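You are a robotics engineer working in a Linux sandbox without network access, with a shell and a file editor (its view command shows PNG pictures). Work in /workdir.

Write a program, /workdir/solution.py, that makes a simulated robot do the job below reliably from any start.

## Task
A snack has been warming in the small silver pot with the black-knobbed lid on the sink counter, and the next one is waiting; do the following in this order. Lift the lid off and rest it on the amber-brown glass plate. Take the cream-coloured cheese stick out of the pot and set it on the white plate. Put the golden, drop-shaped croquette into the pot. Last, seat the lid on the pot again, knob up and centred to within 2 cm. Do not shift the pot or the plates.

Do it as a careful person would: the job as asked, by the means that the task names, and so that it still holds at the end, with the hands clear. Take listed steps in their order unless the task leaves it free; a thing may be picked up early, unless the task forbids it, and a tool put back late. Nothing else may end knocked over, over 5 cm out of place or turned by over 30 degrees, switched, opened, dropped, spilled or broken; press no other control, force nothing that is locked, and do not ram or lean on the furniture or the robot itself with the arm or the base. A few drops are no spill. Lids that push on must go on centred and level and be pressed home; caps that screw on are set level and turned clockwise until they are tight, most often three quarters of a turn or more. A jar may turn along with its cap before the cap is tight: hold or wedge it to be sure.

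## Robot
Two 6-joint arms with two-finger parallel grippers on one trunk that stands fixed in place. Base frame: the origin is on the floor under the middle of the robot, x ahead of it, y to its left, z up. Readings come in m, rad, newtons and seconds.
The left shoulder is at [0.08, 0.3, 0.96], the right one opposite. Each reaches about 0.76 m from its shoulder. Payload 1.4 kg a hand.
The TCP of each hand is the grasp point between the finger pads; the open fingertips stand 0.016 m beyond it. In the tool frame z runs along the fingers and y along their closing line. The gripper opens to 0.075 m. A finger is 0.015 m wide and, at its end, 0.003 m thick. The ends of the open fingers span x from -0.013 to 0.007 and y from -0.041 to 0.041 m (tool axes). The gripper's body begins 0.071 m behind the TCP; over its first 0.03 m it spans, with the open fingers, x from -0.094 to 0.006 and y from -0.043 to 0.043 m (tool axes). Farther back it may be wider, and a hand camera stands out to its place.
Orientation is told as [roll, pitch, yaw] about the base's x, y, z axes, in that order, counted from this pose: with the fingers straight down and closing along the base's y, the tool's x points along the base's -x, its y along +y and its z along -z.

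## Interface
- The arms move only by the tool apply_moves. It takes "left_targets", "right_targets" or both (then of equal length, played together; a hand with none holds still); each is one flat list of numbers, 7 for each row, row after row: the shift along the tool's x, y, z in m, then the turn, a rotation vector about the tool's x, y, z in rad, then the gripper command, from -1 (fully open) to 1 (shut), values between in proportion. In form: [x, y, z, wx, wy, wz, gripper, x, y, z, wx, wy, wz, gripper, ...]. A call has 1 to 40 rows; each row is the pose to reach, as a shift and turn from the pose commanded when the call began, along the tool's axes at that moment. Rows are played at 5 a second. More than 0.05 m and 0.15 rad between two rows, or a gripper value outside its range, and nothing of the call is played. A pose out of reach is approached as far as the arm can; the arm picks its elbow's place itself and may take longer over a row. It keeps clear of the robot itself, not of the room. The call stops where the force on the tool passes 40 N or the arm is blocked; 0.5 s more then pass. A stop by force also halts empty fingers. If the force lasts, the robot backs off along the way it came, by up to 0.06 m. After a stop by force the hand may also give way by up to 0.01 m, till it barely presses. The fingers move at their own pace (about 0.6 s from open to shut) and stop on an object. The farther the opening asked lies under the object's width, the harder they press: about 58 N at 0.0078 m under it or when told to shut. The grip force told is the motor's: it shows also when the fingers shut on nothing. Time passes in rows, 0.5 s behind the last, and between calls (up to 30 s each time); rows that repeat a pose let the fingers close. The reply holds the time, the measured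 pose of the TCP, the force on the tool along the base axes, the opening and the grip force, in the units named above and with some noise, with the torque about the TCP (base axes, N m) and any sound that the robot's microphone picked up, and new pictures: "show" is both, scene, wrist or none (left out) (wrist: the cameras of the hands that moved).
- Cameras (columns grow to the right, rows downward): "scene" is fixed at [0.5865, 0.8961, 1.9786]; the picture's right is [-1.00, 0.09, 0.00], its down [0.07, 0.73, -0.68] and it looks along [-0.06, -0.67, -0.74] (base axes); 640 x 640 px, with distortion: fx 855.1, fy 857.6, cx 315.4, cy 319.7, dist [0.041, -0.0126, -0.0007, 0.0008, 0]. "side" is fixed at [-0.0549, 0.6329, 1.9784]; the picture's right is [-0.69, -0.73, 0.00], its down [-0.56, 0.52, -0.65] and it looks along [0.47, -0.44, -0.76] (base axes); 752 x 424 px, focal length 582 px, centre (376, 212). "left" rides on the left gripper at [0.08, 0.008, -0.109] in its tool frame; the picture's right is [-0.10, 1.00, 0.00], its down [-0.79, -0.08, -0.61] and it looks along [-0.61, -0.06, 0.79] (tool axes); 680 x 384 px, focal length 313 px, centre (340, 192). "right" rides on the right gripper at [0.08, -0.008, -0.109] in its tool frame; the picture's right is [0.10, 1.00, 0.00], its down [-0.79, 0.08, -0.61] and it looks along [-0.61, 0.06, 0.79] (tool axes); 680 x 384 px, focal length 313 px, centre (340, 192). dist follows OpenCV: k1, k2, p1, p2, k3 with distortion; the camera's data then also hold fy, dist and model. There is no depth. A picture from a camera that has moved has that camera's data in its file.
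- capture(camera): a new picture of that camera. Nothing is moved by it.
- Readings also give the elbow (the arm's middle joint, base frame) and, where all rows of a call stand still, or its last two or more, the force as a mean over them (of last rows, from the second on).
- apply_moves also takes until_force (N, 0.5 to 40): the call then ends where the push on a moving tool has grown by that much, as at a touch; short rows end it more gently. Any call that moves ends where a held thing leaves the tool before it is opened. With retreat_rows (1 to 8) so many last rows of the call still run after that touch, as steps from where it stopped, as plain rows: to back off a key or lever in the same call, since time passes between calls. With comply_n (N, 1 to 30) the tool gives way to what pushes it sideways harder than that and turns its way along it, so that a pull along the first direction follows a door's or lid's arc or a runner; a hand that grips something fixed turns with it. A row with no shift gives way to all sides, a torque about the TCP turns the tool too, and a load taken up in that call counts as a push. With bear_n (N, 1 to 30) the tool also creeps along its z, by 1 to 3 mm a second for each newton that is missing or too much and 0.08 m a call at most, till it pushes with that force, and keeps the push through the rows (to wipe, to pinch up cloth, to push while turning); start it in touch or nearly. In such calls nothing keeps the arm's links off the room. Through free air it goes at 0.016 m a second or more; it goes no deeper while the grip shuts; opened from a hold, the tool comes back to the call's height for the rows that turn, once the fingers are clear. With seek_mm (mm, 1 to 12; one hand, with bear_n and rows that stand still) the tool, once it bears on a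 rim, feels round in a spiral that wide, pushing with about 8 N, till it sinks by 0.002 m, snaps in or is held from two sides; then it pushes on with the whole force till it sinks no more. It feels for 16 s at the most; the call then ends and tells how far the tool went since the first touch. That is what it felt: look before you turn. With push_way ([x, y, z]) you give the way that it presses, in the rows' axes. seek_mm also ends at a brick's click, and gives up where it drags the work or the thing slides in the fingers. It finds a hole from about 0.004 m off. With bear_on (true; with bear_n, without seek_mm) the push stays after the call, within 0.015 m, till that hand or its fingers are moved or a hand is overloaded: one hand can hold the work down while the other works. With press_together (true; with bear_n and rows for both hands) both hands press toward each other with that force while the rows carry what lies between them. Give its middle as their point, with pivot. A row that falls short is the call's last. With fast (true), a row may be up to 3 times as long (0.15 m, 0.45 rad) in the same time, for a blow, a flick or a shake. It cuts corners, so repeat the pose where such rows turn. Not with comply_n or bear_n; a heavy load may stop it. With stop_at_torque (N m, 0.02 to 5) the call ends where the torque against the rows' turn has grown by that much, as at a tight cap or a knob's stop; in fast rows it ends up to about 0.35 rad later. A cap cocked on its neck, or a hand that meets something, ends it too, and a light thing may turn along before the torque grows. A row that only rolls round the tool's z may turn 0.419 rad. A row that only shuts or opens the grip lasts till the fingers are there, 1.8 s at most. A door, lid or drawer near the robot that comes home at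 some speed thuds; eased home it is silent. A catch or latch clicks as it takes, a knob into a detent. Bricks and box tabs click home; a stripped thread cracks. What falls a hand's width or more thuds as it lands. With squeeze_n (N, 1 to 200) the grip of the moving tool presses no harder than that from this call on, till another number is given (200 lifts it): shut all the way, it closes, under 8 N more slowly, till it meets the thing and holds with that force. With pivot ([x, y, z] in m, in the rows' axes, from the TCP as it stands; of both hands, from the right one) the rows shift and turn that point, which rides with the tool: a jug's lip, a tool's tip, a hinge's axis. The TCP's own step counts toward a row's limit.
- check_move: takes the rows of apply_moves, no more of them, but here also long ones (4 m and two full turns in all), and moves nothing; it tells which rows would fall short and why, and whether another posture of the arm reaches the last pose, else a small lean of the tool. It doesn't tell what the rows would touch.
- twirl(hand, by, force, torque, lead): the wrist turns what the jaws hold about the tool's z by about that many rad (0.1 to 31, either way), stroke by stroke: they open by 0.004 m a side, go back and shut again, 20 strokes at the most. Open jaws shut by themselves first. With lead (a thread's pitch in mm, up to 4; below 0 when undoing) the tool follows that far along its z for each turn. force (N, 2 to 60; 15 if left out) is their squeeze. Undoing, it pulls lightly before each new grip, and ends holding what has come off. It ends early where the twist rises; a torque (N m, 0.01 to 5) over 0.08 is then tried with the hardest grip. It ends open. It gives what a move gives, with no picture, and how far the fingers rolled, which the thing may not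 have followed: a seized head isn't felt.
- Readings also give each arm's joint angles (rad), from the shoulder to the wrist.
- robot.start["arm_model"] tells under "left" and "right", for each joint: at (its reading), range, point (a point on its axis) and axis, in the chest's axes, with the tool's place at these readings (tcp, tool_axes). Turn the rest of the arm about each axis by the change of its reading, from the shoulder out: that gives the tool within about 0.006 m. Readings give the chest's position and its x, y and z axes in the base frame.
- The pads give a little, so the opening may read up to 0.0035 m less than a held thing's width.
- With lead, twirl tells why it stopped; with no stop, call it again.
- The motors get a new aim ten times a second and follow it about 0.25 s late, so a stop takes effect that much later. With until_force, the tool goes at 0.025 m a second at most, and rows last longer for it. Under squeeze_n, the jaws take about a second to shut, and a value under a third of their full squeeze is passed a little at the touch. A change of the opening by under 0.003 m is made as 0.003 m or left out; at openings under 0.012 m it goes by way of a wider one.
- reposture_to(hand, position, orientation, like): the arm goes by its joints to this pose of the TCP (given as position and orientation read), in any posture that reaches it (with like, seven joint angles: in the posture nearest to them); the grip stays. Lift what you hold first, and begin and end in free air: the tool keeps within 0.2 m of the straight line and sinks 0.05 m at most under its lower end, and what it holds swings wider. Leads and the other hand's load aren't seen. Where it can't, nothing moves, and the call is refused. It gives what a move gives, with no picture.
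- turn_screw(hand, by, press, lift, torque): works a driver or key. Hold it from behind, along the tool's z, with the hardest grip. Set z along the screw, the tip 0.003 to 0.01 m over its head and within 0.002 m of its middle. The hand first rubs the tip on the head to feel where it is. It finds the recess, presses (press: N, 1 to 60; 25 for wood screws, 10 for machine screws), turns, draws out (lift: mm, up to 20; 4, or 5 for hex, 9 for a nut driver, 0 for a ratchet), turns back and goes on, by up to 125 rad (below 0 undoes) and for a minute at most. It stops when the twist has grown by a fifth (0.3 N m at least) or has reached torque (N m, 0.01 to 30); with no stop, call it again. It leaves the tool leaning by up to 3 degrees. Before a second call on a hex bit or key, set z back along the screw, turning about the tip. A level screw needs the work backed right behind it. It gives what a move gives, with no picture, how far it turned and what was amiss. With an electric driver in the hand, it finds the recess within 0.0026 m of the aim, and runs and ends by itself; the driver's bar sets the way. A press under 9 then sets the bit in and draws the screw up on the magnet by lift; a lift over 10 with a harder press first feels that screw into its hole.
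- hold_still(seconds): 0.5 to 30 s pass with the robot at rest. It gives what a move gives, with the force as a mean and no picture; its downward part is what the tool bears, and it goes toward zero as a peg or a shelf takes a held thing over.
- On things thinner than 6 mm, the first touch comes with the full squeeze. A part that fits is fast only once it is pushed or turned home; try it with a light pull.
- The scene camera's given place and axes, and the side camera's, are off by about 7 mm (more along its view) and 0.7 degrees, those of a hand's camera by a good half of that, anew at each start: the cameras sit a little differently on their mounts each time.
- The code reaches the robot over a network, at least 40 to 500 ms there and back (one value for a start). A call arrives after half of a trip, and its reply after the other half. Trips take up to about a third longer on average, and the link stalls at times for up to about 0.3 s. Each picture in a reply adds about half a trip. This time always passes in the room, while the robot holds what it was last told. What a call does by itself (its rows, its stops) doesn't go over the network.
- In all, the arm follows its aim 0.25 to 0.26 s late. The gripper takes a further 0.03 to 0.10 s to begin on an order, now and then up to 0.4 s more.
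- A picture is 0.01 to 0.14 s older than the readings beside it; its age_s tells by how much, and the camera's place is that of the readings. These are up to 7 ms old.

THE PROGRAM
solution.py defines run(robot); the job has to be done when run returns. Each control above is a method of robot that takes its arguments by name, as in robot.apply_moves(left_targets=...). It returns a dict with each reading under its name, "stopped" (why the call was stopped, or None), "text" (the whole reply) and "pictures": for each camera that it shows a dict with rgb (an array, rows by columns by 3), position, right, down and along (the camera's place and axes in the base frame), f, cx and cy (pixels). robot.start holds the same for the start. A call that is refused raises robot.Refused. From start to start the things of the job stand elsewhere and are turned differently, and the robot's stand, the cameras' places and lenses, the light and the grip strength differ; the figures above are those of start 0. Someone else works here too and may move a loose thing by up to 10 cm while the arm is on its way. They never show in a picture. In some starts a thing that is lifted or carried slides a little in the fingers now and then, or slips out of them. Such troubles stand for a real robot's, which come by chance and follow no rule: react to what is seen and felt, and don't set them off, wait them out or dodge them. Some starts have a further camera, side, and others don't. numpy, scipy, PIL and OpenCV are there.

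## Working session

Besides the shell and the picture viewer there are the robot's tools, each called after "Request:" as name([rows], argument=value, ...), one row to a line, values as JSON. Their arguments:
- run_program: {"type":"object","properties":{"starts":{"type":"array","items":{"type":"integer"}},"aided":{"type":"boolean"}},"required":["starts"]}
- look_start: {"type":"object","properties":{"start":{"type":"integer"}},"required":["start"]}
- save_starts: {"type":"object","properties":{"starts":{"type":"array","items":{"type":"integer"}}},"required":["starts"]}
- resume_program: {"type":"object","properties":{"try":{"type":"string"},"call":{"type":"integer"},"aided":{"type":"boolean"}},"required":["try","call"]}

Start 0 reads:
time_s: 0.0
left_position: [0.3061, 0.3002, 0.8843]
left_orientation: [0.007, -0.003, -0.009]
left_ft_force: [-0.4, 0.3, -0.4]
left_torque: [-0.02, 0.02, 0.0]
left_finger_gap: 0.075
left_gripper_force: 0.0
left_joint angles: [0.005, 0.138, 0.0, 2.066, 0.934, 1.578, -0.005]
left_elbow: [0.116, 0.3, 1.2212]
right_position: [0.3973, -0.3006, 0.8833]
right_orientation: [0.009, -0.002, -0.002]
right_ft_force: [0.6, -0.2, 0.2]
right_torque: [0.01, -0.02, 0.0]
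right_finger_gap: 0.075
right_gripper_force: 0.1
right_joint angles: [-0.005, 0.468, 0.0, 1.634, 1.038, 1.562, -0.005]
right_elbow: [0.1991, -0.3011, 1.196]
chest position: [0.0001, -0.0001, 0.9601]
chest axes: [[1.0, 0.0, 0.0], [0.0, 1.0, 0.0], [0.0, 0.0, 1.0]]
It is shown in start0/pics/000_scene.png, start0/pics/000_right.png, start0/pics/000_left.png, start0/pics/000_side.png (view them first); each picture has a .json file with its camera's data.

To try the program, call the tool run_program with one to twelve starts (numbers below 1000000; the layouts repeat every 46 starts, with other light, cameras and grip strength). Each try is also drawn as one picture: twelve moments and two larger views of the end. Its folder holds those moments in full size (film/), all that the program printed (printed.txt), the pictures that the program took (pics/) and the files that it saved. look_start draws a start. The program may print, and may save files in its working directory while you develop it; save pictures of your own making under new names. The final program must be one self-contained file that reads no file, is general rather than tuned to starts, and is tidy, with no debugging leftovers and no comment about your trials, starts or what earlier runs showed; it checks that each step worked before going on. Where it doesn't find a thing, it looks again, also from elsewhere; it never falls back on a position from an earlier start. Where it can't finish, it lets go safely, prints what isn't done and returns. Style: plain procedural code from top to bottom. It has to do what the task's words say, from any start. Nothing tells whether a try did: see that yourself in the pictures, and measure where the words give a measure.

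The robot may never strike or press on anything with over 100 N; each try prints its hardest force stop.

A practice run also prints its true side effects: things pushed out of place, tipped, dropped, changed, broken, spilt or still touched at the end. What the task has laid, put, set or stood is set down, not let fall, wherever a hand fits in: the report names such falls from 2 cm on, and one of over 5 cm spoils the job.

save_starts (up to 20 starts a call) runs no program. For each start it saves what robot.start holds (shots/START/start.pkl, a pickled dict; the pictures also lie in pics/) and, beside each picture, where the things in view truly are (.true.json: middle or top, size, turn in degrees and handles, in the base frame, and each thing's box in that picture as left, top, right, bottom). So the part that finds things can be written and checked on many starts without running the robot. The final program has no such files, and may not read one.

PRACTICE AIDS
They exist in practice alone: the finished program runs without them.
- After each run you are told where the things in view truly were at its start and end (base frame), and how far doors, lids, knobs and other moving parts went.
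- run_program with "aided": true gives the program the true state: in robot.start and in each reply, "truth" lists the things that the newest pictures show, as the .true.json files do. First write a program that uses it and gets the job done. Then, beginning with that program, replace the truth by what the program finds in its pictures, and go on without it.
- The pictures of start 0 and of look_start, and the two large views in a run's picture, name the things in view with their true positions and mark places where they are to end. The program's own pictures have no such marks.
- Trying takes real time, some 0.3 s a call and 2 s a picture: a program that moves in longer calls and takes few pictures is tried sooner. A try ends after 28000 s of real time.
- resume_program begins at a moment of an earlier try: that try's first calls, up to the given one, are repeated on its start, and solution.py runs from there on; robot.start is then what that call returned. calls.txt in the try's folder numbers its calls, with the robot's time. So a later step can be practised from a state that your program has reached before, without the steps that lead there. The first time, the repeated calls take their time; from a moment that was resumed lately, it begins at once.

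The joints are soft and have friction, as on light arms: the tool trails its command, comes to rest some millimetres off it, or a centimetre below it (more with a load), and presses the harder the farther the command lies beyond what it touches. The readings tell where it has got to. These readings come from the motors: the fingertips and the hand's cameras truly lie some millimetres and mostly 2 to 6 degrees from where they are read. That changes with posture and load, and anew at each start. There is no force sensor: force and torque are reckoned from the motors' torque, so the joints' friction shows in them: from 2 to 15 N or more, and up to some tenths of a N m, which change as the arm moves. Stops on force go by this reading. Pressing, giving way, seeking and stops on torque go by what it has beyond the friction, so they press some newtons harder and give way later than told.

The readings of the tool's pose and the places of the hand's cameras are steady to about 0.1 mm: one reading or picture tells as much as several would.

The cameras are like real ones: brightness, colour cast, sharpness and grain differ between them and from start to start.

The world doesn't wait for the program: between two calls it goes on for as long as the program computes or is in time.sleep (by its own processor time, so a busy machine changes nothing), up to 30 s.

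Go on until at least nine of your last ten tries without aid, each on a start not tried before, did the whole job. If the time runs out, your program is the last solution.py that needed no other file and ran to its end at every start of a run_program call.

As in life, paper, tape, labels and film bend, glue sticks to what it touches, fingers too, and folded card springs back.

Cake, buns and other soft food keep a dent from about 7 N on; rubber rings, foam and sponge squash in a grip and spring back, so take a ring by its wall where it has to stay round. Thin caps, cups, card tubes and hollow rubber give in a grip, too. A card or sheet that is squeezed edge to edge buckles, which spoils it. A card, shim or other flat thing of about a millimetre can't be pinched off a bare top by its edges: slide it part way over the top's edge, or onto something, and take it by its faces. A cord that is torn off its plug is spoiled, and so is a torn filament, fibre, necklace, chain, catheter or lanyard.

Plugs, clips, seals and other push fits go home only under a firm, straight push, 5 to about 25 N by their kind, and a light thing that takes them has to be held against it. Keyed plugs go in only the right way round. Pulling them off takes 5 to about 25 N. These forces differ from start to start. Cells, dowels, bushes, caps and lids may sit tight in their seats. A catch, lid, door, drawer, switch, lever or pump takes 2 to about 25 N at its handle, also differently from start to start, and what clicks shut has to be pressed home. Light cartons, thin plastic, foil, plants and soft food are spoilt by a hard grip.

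```bash
cd /workdir; ls -laR . | head -60; cat start0/pics/*.json; python3 -c "import numpy, scipy, cv2, PIL, sys; print(sys.version, numpy.__version__, scipy.__version__, cv2.__version__, PIL.__version__)"; nproc; free -g; pip list 2>/dev/null
```

```text
.:
total 16
drwxr-xr-x  4 agent agent 4096 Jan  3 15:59 .
drwxr-xr-x 22 root  root  4096 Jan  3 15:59 ..
drwxr-xr-x  2 agent agent 4096 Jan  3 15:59 pics
drwxr-xr-x  3 agent agent 4096 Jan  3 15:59 start0

./pics:
total 8
drwxr-xr-x 2 agent agent 4096 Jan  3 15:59 .
drwxr-xr-x 4 agent agent 4096 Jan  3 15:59 ..

./start0:
total 12
drwxr-xr-x 3 agent agent 4096 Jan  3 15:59 .
drwxr-xr-x 4 agent agent 4096 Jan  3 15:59 ..
drwxr-xr-x 2 agent agent 4096 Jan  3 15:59 pics

./start0/pics:
total 1524
drwxr-xr-x 2 agent agent   4096 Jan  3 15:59 .
drwxr-xr-x 3 agent agent   4096 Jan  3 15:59 ..
-rw-r--r-- 1 agent agent    198 Jan  1  1970 000_left.json
-rw-r--r-- 1 agent agent 273865 Jan  1  1970 000_left.png
-rw-r--r-- 1 agent agent    198 Jan  1  1970 000_right.json
-rw-r--r-- 1 agent agent 318563 Jan  1  1970 000_right.png
-rw-r--r-- 1 agent agent    274 Jan  1  1970 000_scene.json
-rw-r--r-- 1 agent agent 514342 Jan  1  1970 000_scene.png
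-rw-r--r-- 1 agent agent    199 Jan  1  1970 000_side.json
-rw-r--r-- 1 agent agent 423115 Jan  1  1970 000_side.png
{"position": [0.2248, 0.3076, 0.9942], "right": [0.1074, 0.9942, 0.0055], "down": [0.784, -0.0881, 0.6145], "along": [0.6114, -0.0616, -0.7889], "f": 312.8, "cx": 340.0, "cy": 192.0, "age_s": 0.112}{"position": [0.3181, -0.3094, 0.9927], "right": [-0.0959, 0.9954, 0.0073], "down": [0.7852, 0.0711, 0.6152], "along": [0.6118, 0.0648, -0.7883], "f": 312.8, "cx": 340.0, "cy": 192.0, "age_s": 0.11}{"position": [0.5865, 0.8961, 1.9786], "right": [-0.996, 0.0898, 0.0], "down": [0.066, 0.7326, -0.6775], "along": [-0.0608, -0.6747, -0.7356], "f": 855.1, "cx": 315.4, "cy": 319.7, "fy": 857.6, "dist": [0.041, -0.0126, -0.0007, 0.0008, 0], "model": "radial", "age_s": 0.109}{"position": [-0.0549, 0.6329, 1.9784], "right": [-0.6858, -0.7277, 0.0], "down": [-0.5553, 0.5233, -0.6464], "along": [0.4704, -0.4433, -0.763], "f": 582.5, "cx": 376.0, "cy": 212.0, "age_s": 0.117}3.13.15 (main, Aug  5 2026, 12:25:43) [GCC 15.3.0] 2.3.5 1.16.1 4.12.0 12.3.0
2
               total        used        free      shared  buff/cache   available
Mem:               3           0           3           0           0           3
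Swap:              0           0           0
```

View /workdir/start0/pics/000_scene.png

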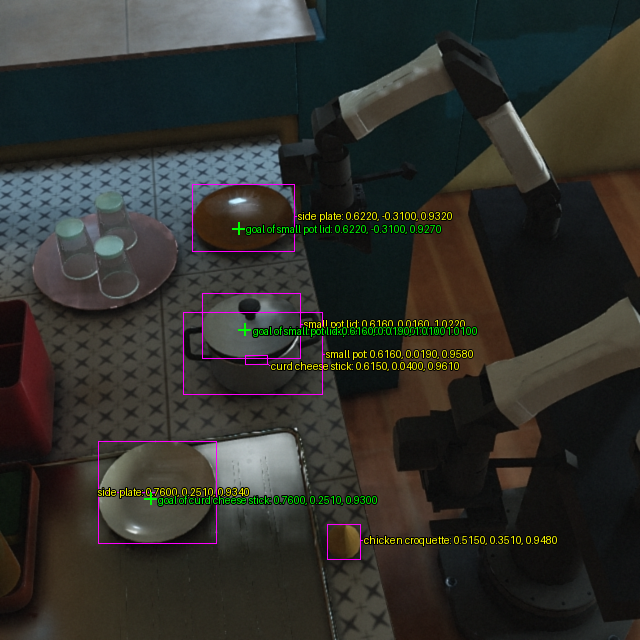

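View /workdir/start0/pics/000_right.png

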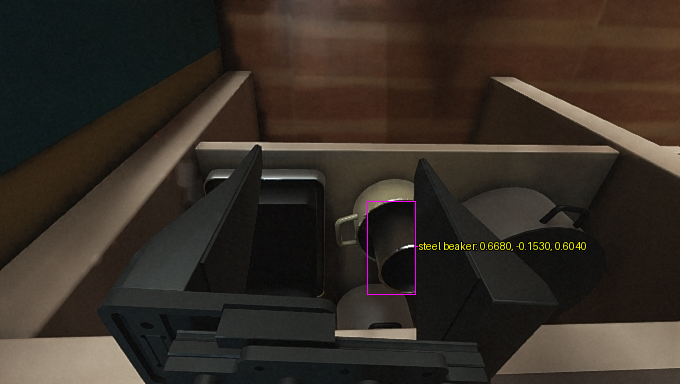

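View /workdir/start0/pics/000_left.png

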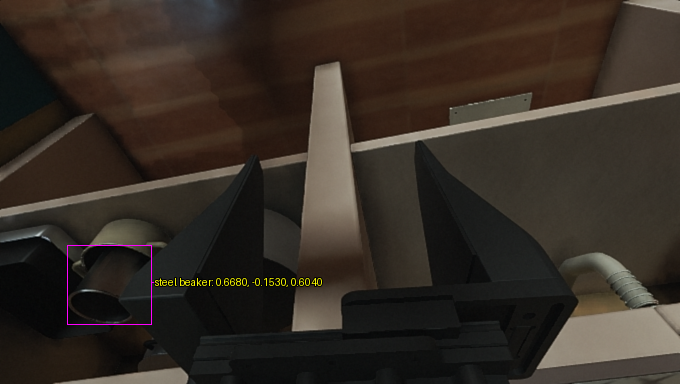

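View /workdir/start0/pics/000_side.png

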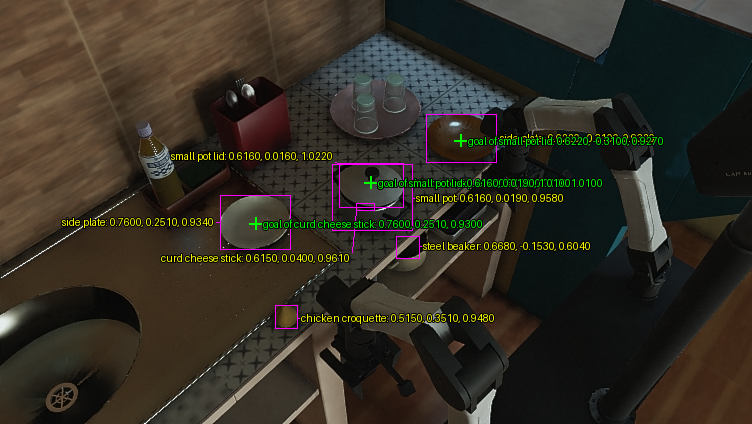

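Request:
save_starts(starts=[0,1,2,3,4,5,6,7,8,9,10,11,12,13,14,15,16,17,18,19])

```text
shots/0: start.pkl, pics/000_scene.true.json, pics/000_right.true.json, pics/000_left.true.json, pics/000_side.true.json
shots/1: start.pkl, pics/000_scene.true.json, pics/000_right.true.json, pics/000_left.true.json, pics/000_side.true.json
shots/2: start.pkl, pics/000_scene.true.json, pics/000_right.true.json, pics/000_left.true.json, pics/000_side.true.json
shots/3: start.pkl, pics/000_scene.true.json, pics/000_right.true.json, pics/000_left.true.json, pics/000_side.true.json
shots/4: start.pkl, pics/000_scene.true.json, pics/000_right.true.json, pics/000_left.true.json, pics/000_side.true.json
shots/5: start.pkl, pics/000_scene.true.json, pics/000_right.true.json, pics/000_left.true.json, pics/000_side.true.json
shots/6: start.pkl, pics/000_scene.true.json, pics/000_right.true.json, pics/000_left.true.json, pics/000_side.true.json
shots/7: start.pkl, pics/000_scene.true.json, pics/000_right.true.json, pics/000_left.true.json, pics/000_side.true.json
shots/8: start.pkl, pics/000_scene.true.json, pics/000_right.true.json, pics/000_left.true.json, pics/000_side.true.json
shots/9: start.pkl, pics/000_scene.true.json, pics/000_right.true.json, pics/000_left.true.json, pics/000_side.true.json
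shots/10: start.pkl, pics/000_scene.true.json, pics/000_right.true.json, pics/000_left.true.json, pics/000_side.true.json
shots/11: start.pkl, pics/000_scene.true.json, pics/000_right.true.json, pics/000_left.true.json, pics/000_side.true.json
shots/12: start.pkl, pics/000_scene.true.json, pics/000_right.true.json, pics/000_left.true.json, pics/000_side.true.json
shots/13: start.pkl, pics/000_scene.true.json, pics/000_right.true.json, pics/000_left.true.json, pics/000_side.true.json
shots/14: start.pkl, pics/000_scene.true.json, pics/000_right.true.json, pics/000_left.true.json, pics/000_side.true.json
shots/15: start.pkl, pics/000_scene.true.json, pics/000_right.true.json, pics/000_left.true.json, pics/000_side.true.json
shots/16: start.pkl, pics/000_scene.true.json, pics/000_right.true.json, pics/000_left.true.json, pics/000_side.true.json
shots/17: start.pkl, pics/000_scene.true.json, pics/000_right.true.json, pics/000_left.true.json, pics/000_side.true.json
shots/18: start.pkl, pics/000_scene.true.json, pics/000_right.true.json, pics/000_left.true.json, pics/000_side.true.json
shots/19: start.pkl, pics/000_scene.true.json, pics/000_right.true.json, pics/000_left.true.json, pics/000_side.true.json
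```

```bash
cd /workdir; ls -R shots/0; cat shots/0/pics/000_scene.true.json; echo; python3 -c "
import pickle
d=pickle.load(open('shots/0/start.pkl','rb'))
for k,v in d.items():
    if k=='pictures':
        for c,p in v.items(): print(c,{a:(b if a!='rgb' else b.shape) for a,b in p.items()})
    else: print(k,repr(v))
"
```

```text
shots/0:
pics
start.pkl

shots/0/pics:
000_left.json
000_left.png
000_left.true.json
000_right.json
000_right.png
000_right.true.json
000_scene.json
000_scene.png
000_scene.true.json
000_side.json
000_side.png
000_side.true.json
{"time_s": 0.0, "things": [{"name": "small pot lid", "centre": [0.616, 0.016, 1.022], "size": [0.148, 0.148, 0.047], "yaw": -86.0, "tilt": 7, "foot_top_z": [0.989, 1.054], "handles": [[0.617, 0.014, 1.039]], "box": [202, 293, 300, 358]}, {"name": "side plate", "centre": [0.622, -0.31, 0.932], "size": [0.184, 0.175, 0.023], "yaw": 95.0, "tilt": 0, "foot_top_z": [0.92, 0.943], "box": [192, 184, 294, 251]}, {"name": "curd cheese stick", "centre": [0.615, 0.04, 0.961], "size": [0.032, 0.032, 0.075], "yaw": -86.0, "tilt": 0, "foot_top_z": [0.924, 0.999], "box": [245, 355, 267, 364]}, {"name": "side plate", "centre": [0.76, 0.251, 0.934], "size": [0.16, 0.152, 0.023], "yaw": 116.0, "tilt": 0, "foot_top_z": [0.923, 0.946], "box": [98, 441, 216, 543]}, {"name": "chicken croquette", "centre": [0.515, 0.351, 0.948], "size": [0.044, 0.044, 0.056], "yaw": 154.0, "tilt": 0, "foot_top_z": [0.92, 0.976], "box": [327, 524, 360, 559]}, {"name": "small pot", "centre": [0.616, 0.019, 0.958], "size": [0.216, 0.14, 0.075], "yaw": 4.0, "tilt": 0, "foot_top_z": [0.92, 0.995], "box": [183, 312, 322, 394]}, {"name": "steel beaker", "centre": [0.668, -0.153, 0.604], "size": [0.1, 0.1, 0.15], "yaw": -86.0, "tilt": 0, "foot_top_z": [0.529, 0.679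]}]}
stopped None
text 'time_s: 0.0\nleft_position: [0.3061, 0.3002, 0.8843]\nleft_orientation: [0.007, -0.003, -0.009]\nleft_ft_force: [-0.4, 0.3, -0.4]\nleft_torque: [-0.02, 0.02, 0.0]\nleft_finger_gap: 0.075\nleft_gripper_force: 0.0\nleft_joint angles: [0.005, 0.138, 0.0, 2.066, 0.934, 1.578, -0.005]\nleft_elbow: [0.116, 0.3, 1.2212]\nright_position: [0.3973, -0.3006, 0.8833]\nright_orientation: [0.009, -0.002, -0.002]\nright_ft_force: [0.6, -0.2, 0.2]\nright_torque: [0.01, -0.02, 0.0]\nright_finger_gap: 0.075\nright_gripper_force: 0.1\nright_joint angles: [-0.005, 0.468, 0.0, 1.634, 1.038, 1.562, -0.005]\nright_elbow: [0.1991, -0.3011, 1.196]\nchest position: [0.0001, -0.0001, 0.9601]\nchest axes: [[1.0, 0.0, 0.0], [0.0, 1.0, 0.0], [0.0, 0.0, 1.0]]'
time_s 0.0
left_position [0.3061, 0.3002, 0.8843]
left_orientation [0.007, -0.003, -0.009]
left_ft_force [-0.4, 0.3, -0.4]
left_torque [-0.02, 0.02, 0.0]
left_finger_gap 0.075
left_gripper_force 0.0
left_joint angles [0.005, 0.138, 0.0, 2.066, 0.934, 1.578, -0.005]
left_elbow [0.116, 0.3, 1.2212]
right_position [0.3973, -0.3006, 0.8833]
right_orientation [0.009, -0.002, -0.002]
right_ft_force [0.6, -0.2, 0.2]
right_torque [0.01, -0.02, 0.0]
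right_finger_gap 0.075
right_gripper_force 0.1
right_joint angles [-0.005, 0.468, 0.0, 1.634, 1.038, 1.562, -0.005]
right_elbow [0.1991, -0.3011, 1.196]
chest position [0.0001, -0.0001, 0.9601]
chest axes [[1.0, 0.0, 0.0], [0.0, 1.0, 0.0], [0.0, 0.0, 1.0]]
scene {'position': array([0.5865, 0.8961, 1.9786]), 'right': array([-0.996 ,  0.0898,  0.    ]), 'down': array([ 0.066 ,  0.7326, -0.6775]), 'along': array([-0.0608, -0.6747, -0.7356]), 'f': 855.1, 'cx': 315.4, 'cy': 319.7, 'fy': 857.6, 'dist': array([ 0.041 , -0.0126, -0.0007,  0.0008,  0.    ]), 'model': 'radial', 'age_s': 0.109, 'rgb': (640, 640, 3)}
right {'position': array([ 0.3181, -0.3094,  0.9927]), 'right': array([-0.0959,  0.9954,  0.0073]), 'down': array([0.7852, 0.0711, 0.6152]), 'along': array([ 0.6118,  0.0648, -0.7883]), 'f': 312.8, 'cx': 340.0, 'cy': 192.0, 'age_s': 0.11, 'rgb': (384, 680, 3)}
left {'position': array([0.2248, 0.3076, 0.9942]), 'right': array([0.1074, 0.9942, 0.0055]), 'down': array([ 0.784 , -0.0881,  0.6145]), 'along': array([ 0.6114, -0.0616, -0.7889]), 'f': 312.8, 'cx': 340.0, 'cy': 192.0, 'age_s': 0.112, 'rgb': (384, 680, 3)}
side {'position': array([-0.0549,  0.6329,  1.9784]), 'right': array([-0.6858, -0.7277,  0.    ]), 'down': array([-0.5553,  0.5233, -0.6464]), 'along': array([ 0.4704, -0.4433, -0.763 ]), 'f': 582.5, 'cx': 376.0, 'cy': 212.0, 'age_s': 0.117, 'rgb': (424, 752, 3)}
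arm_model {'left': {'at': [0.00454, 0.13858, 0.0, 2.06647, 0.93393, 1.57725, -0.00471], 'range': [[-2.58309, 3.01942], [-1.53589, 2.05949], [0.0, 0.0], [0.03491, 3.05433], [-1.53589, 1.53589], [0.03491, 3.10669], [-2.05949, 2.05949]], 'point': [[0.06, 0.3, -0.0409], [0.08, 0.2999, 0.0], [0.08, 0.2999, 0.0], [0.1164, 0.2997, 0.2615], [0.3494, 0.2987, 0.1646], [0.3891, 0.2985, 0.0908], [0.3497, 0.2989, 0.0553]], 'axis': [[0.0, 0.0, -1.0], [0.0045, 1.0, 0.0], [0.0, 0.0, 0.0], [0.0045, 1.0, 0.0], [0.0045, 1.0, 0.0], [1.0, -0.0045, 0.0027], [-0.0028, -0.0064, 1.0]], 'slides': [False, False, False, False, False, False, False], 'tcp': [0.306, 0.3002, -0.0758], 'tool_axes': [[-1.0, 0.0092, -0.0027], [0.0092, 0.9999, 0.0064], [0.0028, 0.0064, -1.0]]}, 'right': {'at': [-0.00541, 0.46705, 0.0, 1.63328, 1.03882, 1.56224, -0.00454], 'range': [[-2.58309, 3.01942], [-1.53589, 2.05949], [0.0, 0.0], [0.03491, 3.05433], [-1.53589, 1.53589], [0.03491, 3.10669], [-2.05949, 2.05949]], 'point': [[0.06, -0.3, -0.0409], [0.08, -0.3001, 0.0], [0.08, -0.3001, 0.0], [0.1989, -0.3007, 0.2357], [0.4406, -0.302, 0.1638], [0.4803, -0.3023, 0.0899], [0.4409, -0.3018, 0.0545]], 'axis': [[0.0, 0.0, 1.0], [0.0054, 1.0, 0.0], [0.0, 0.0, 0.0], [0.0054, 1.0, 0.0], [0.0054, 1.0, 0.0], [-1.0, 0.0054, -0.0024], [0.0025, 0.0085, -1.0]], 'slides': [False, False, False, False, False, False, False], 'tcp': [0.3972, -0.3006, -0.0766], 'tool_axes': [[-1.0, 0.0009, -0.0025], [0.0009, 1.0, 0.0085], [0.0025, 0.0085, -1.0]]}}
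```

Request:
save_starts(starts=[20,21,22,23,24,25,26,27,28,29,30,31,32,33,34,35])

```text
shots/20: start.pkl, pics/000_scene.true.json, pics/000_right.true.json, pics/000_left.true.json, pics/000_side.true.json
shots/21: start.pkl, pics/000_scene.true.json, pics/000_right.true.json, pics/000_left.true.json, pics/000_side.true.json
shots/22: start.pkl, pics/000_scene.true.json, pics/000_right.true.json, pics/000_left.true.json, pics/000_side.true.json
shots/23: start.pkl, pics/000_scene.true.json, pics/000_right.true.json, pics/000_left.true.json, pics/000_side.true.json
shots/24: start.pkl, pics/000_scene.true.json, pics/000_right.true.json, pics/000_left.true.json, pics/000_side.true.json
shots/25: start.pkl, pics/000_scene.true.json, pics/000_right.true.json, pics/000_left.true.json, pics/000_side.true.json
shots/26: start.pkl, pics/000_scene.true.json, pics/000_right.true.json, pics/000_left.true.json, pics/000_side.true.json
shots/27: start.pkl, pics/000_scene.true.json, pics/000_right.true.json, pics/000_left.true.json, pics/000_side.true.json
shots/28: start.pkl, pics/000_scene.true.json, pics/000_right.true.json, pics/000_left.true.json, pics/000_side.true.json
shots/29: start.pkl, pics/000_scene.true.json, pics/000_right.true.json, pics/000_left.true.json, pics/000_side.true.json
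shots/30: start.pkl, pics/000_scene.true.json, pics/000_right.true.json, pics/000_left.true.json, pics/000_side.true.json
shots/31: start.pkl, pics/000_scene.true.json, pics/000_right.true.json, pics/000_left.true.json, pics/000_side.true.json
shots/32: start.pkl, pics/000_scene.true.json, pics/000_right.true.json, pics/000_left.true.json, pics/000_side.true.json
shots/33: start.pkl, pics/000_scene.true.json, pics/000_right.true.json, pics/000_left.true.json, pics/000_side.true.json
shots/34: start.pkl, pics/000_scene.true.json, pics/000_right.true.json, pics/000_left.true.json, pics/000_side.true.json
shots/35: start.pkl, pics/000_scene.true.json, pics/000_right.true.json, pics/000_left.true.json, pics/000_side.true.json
```

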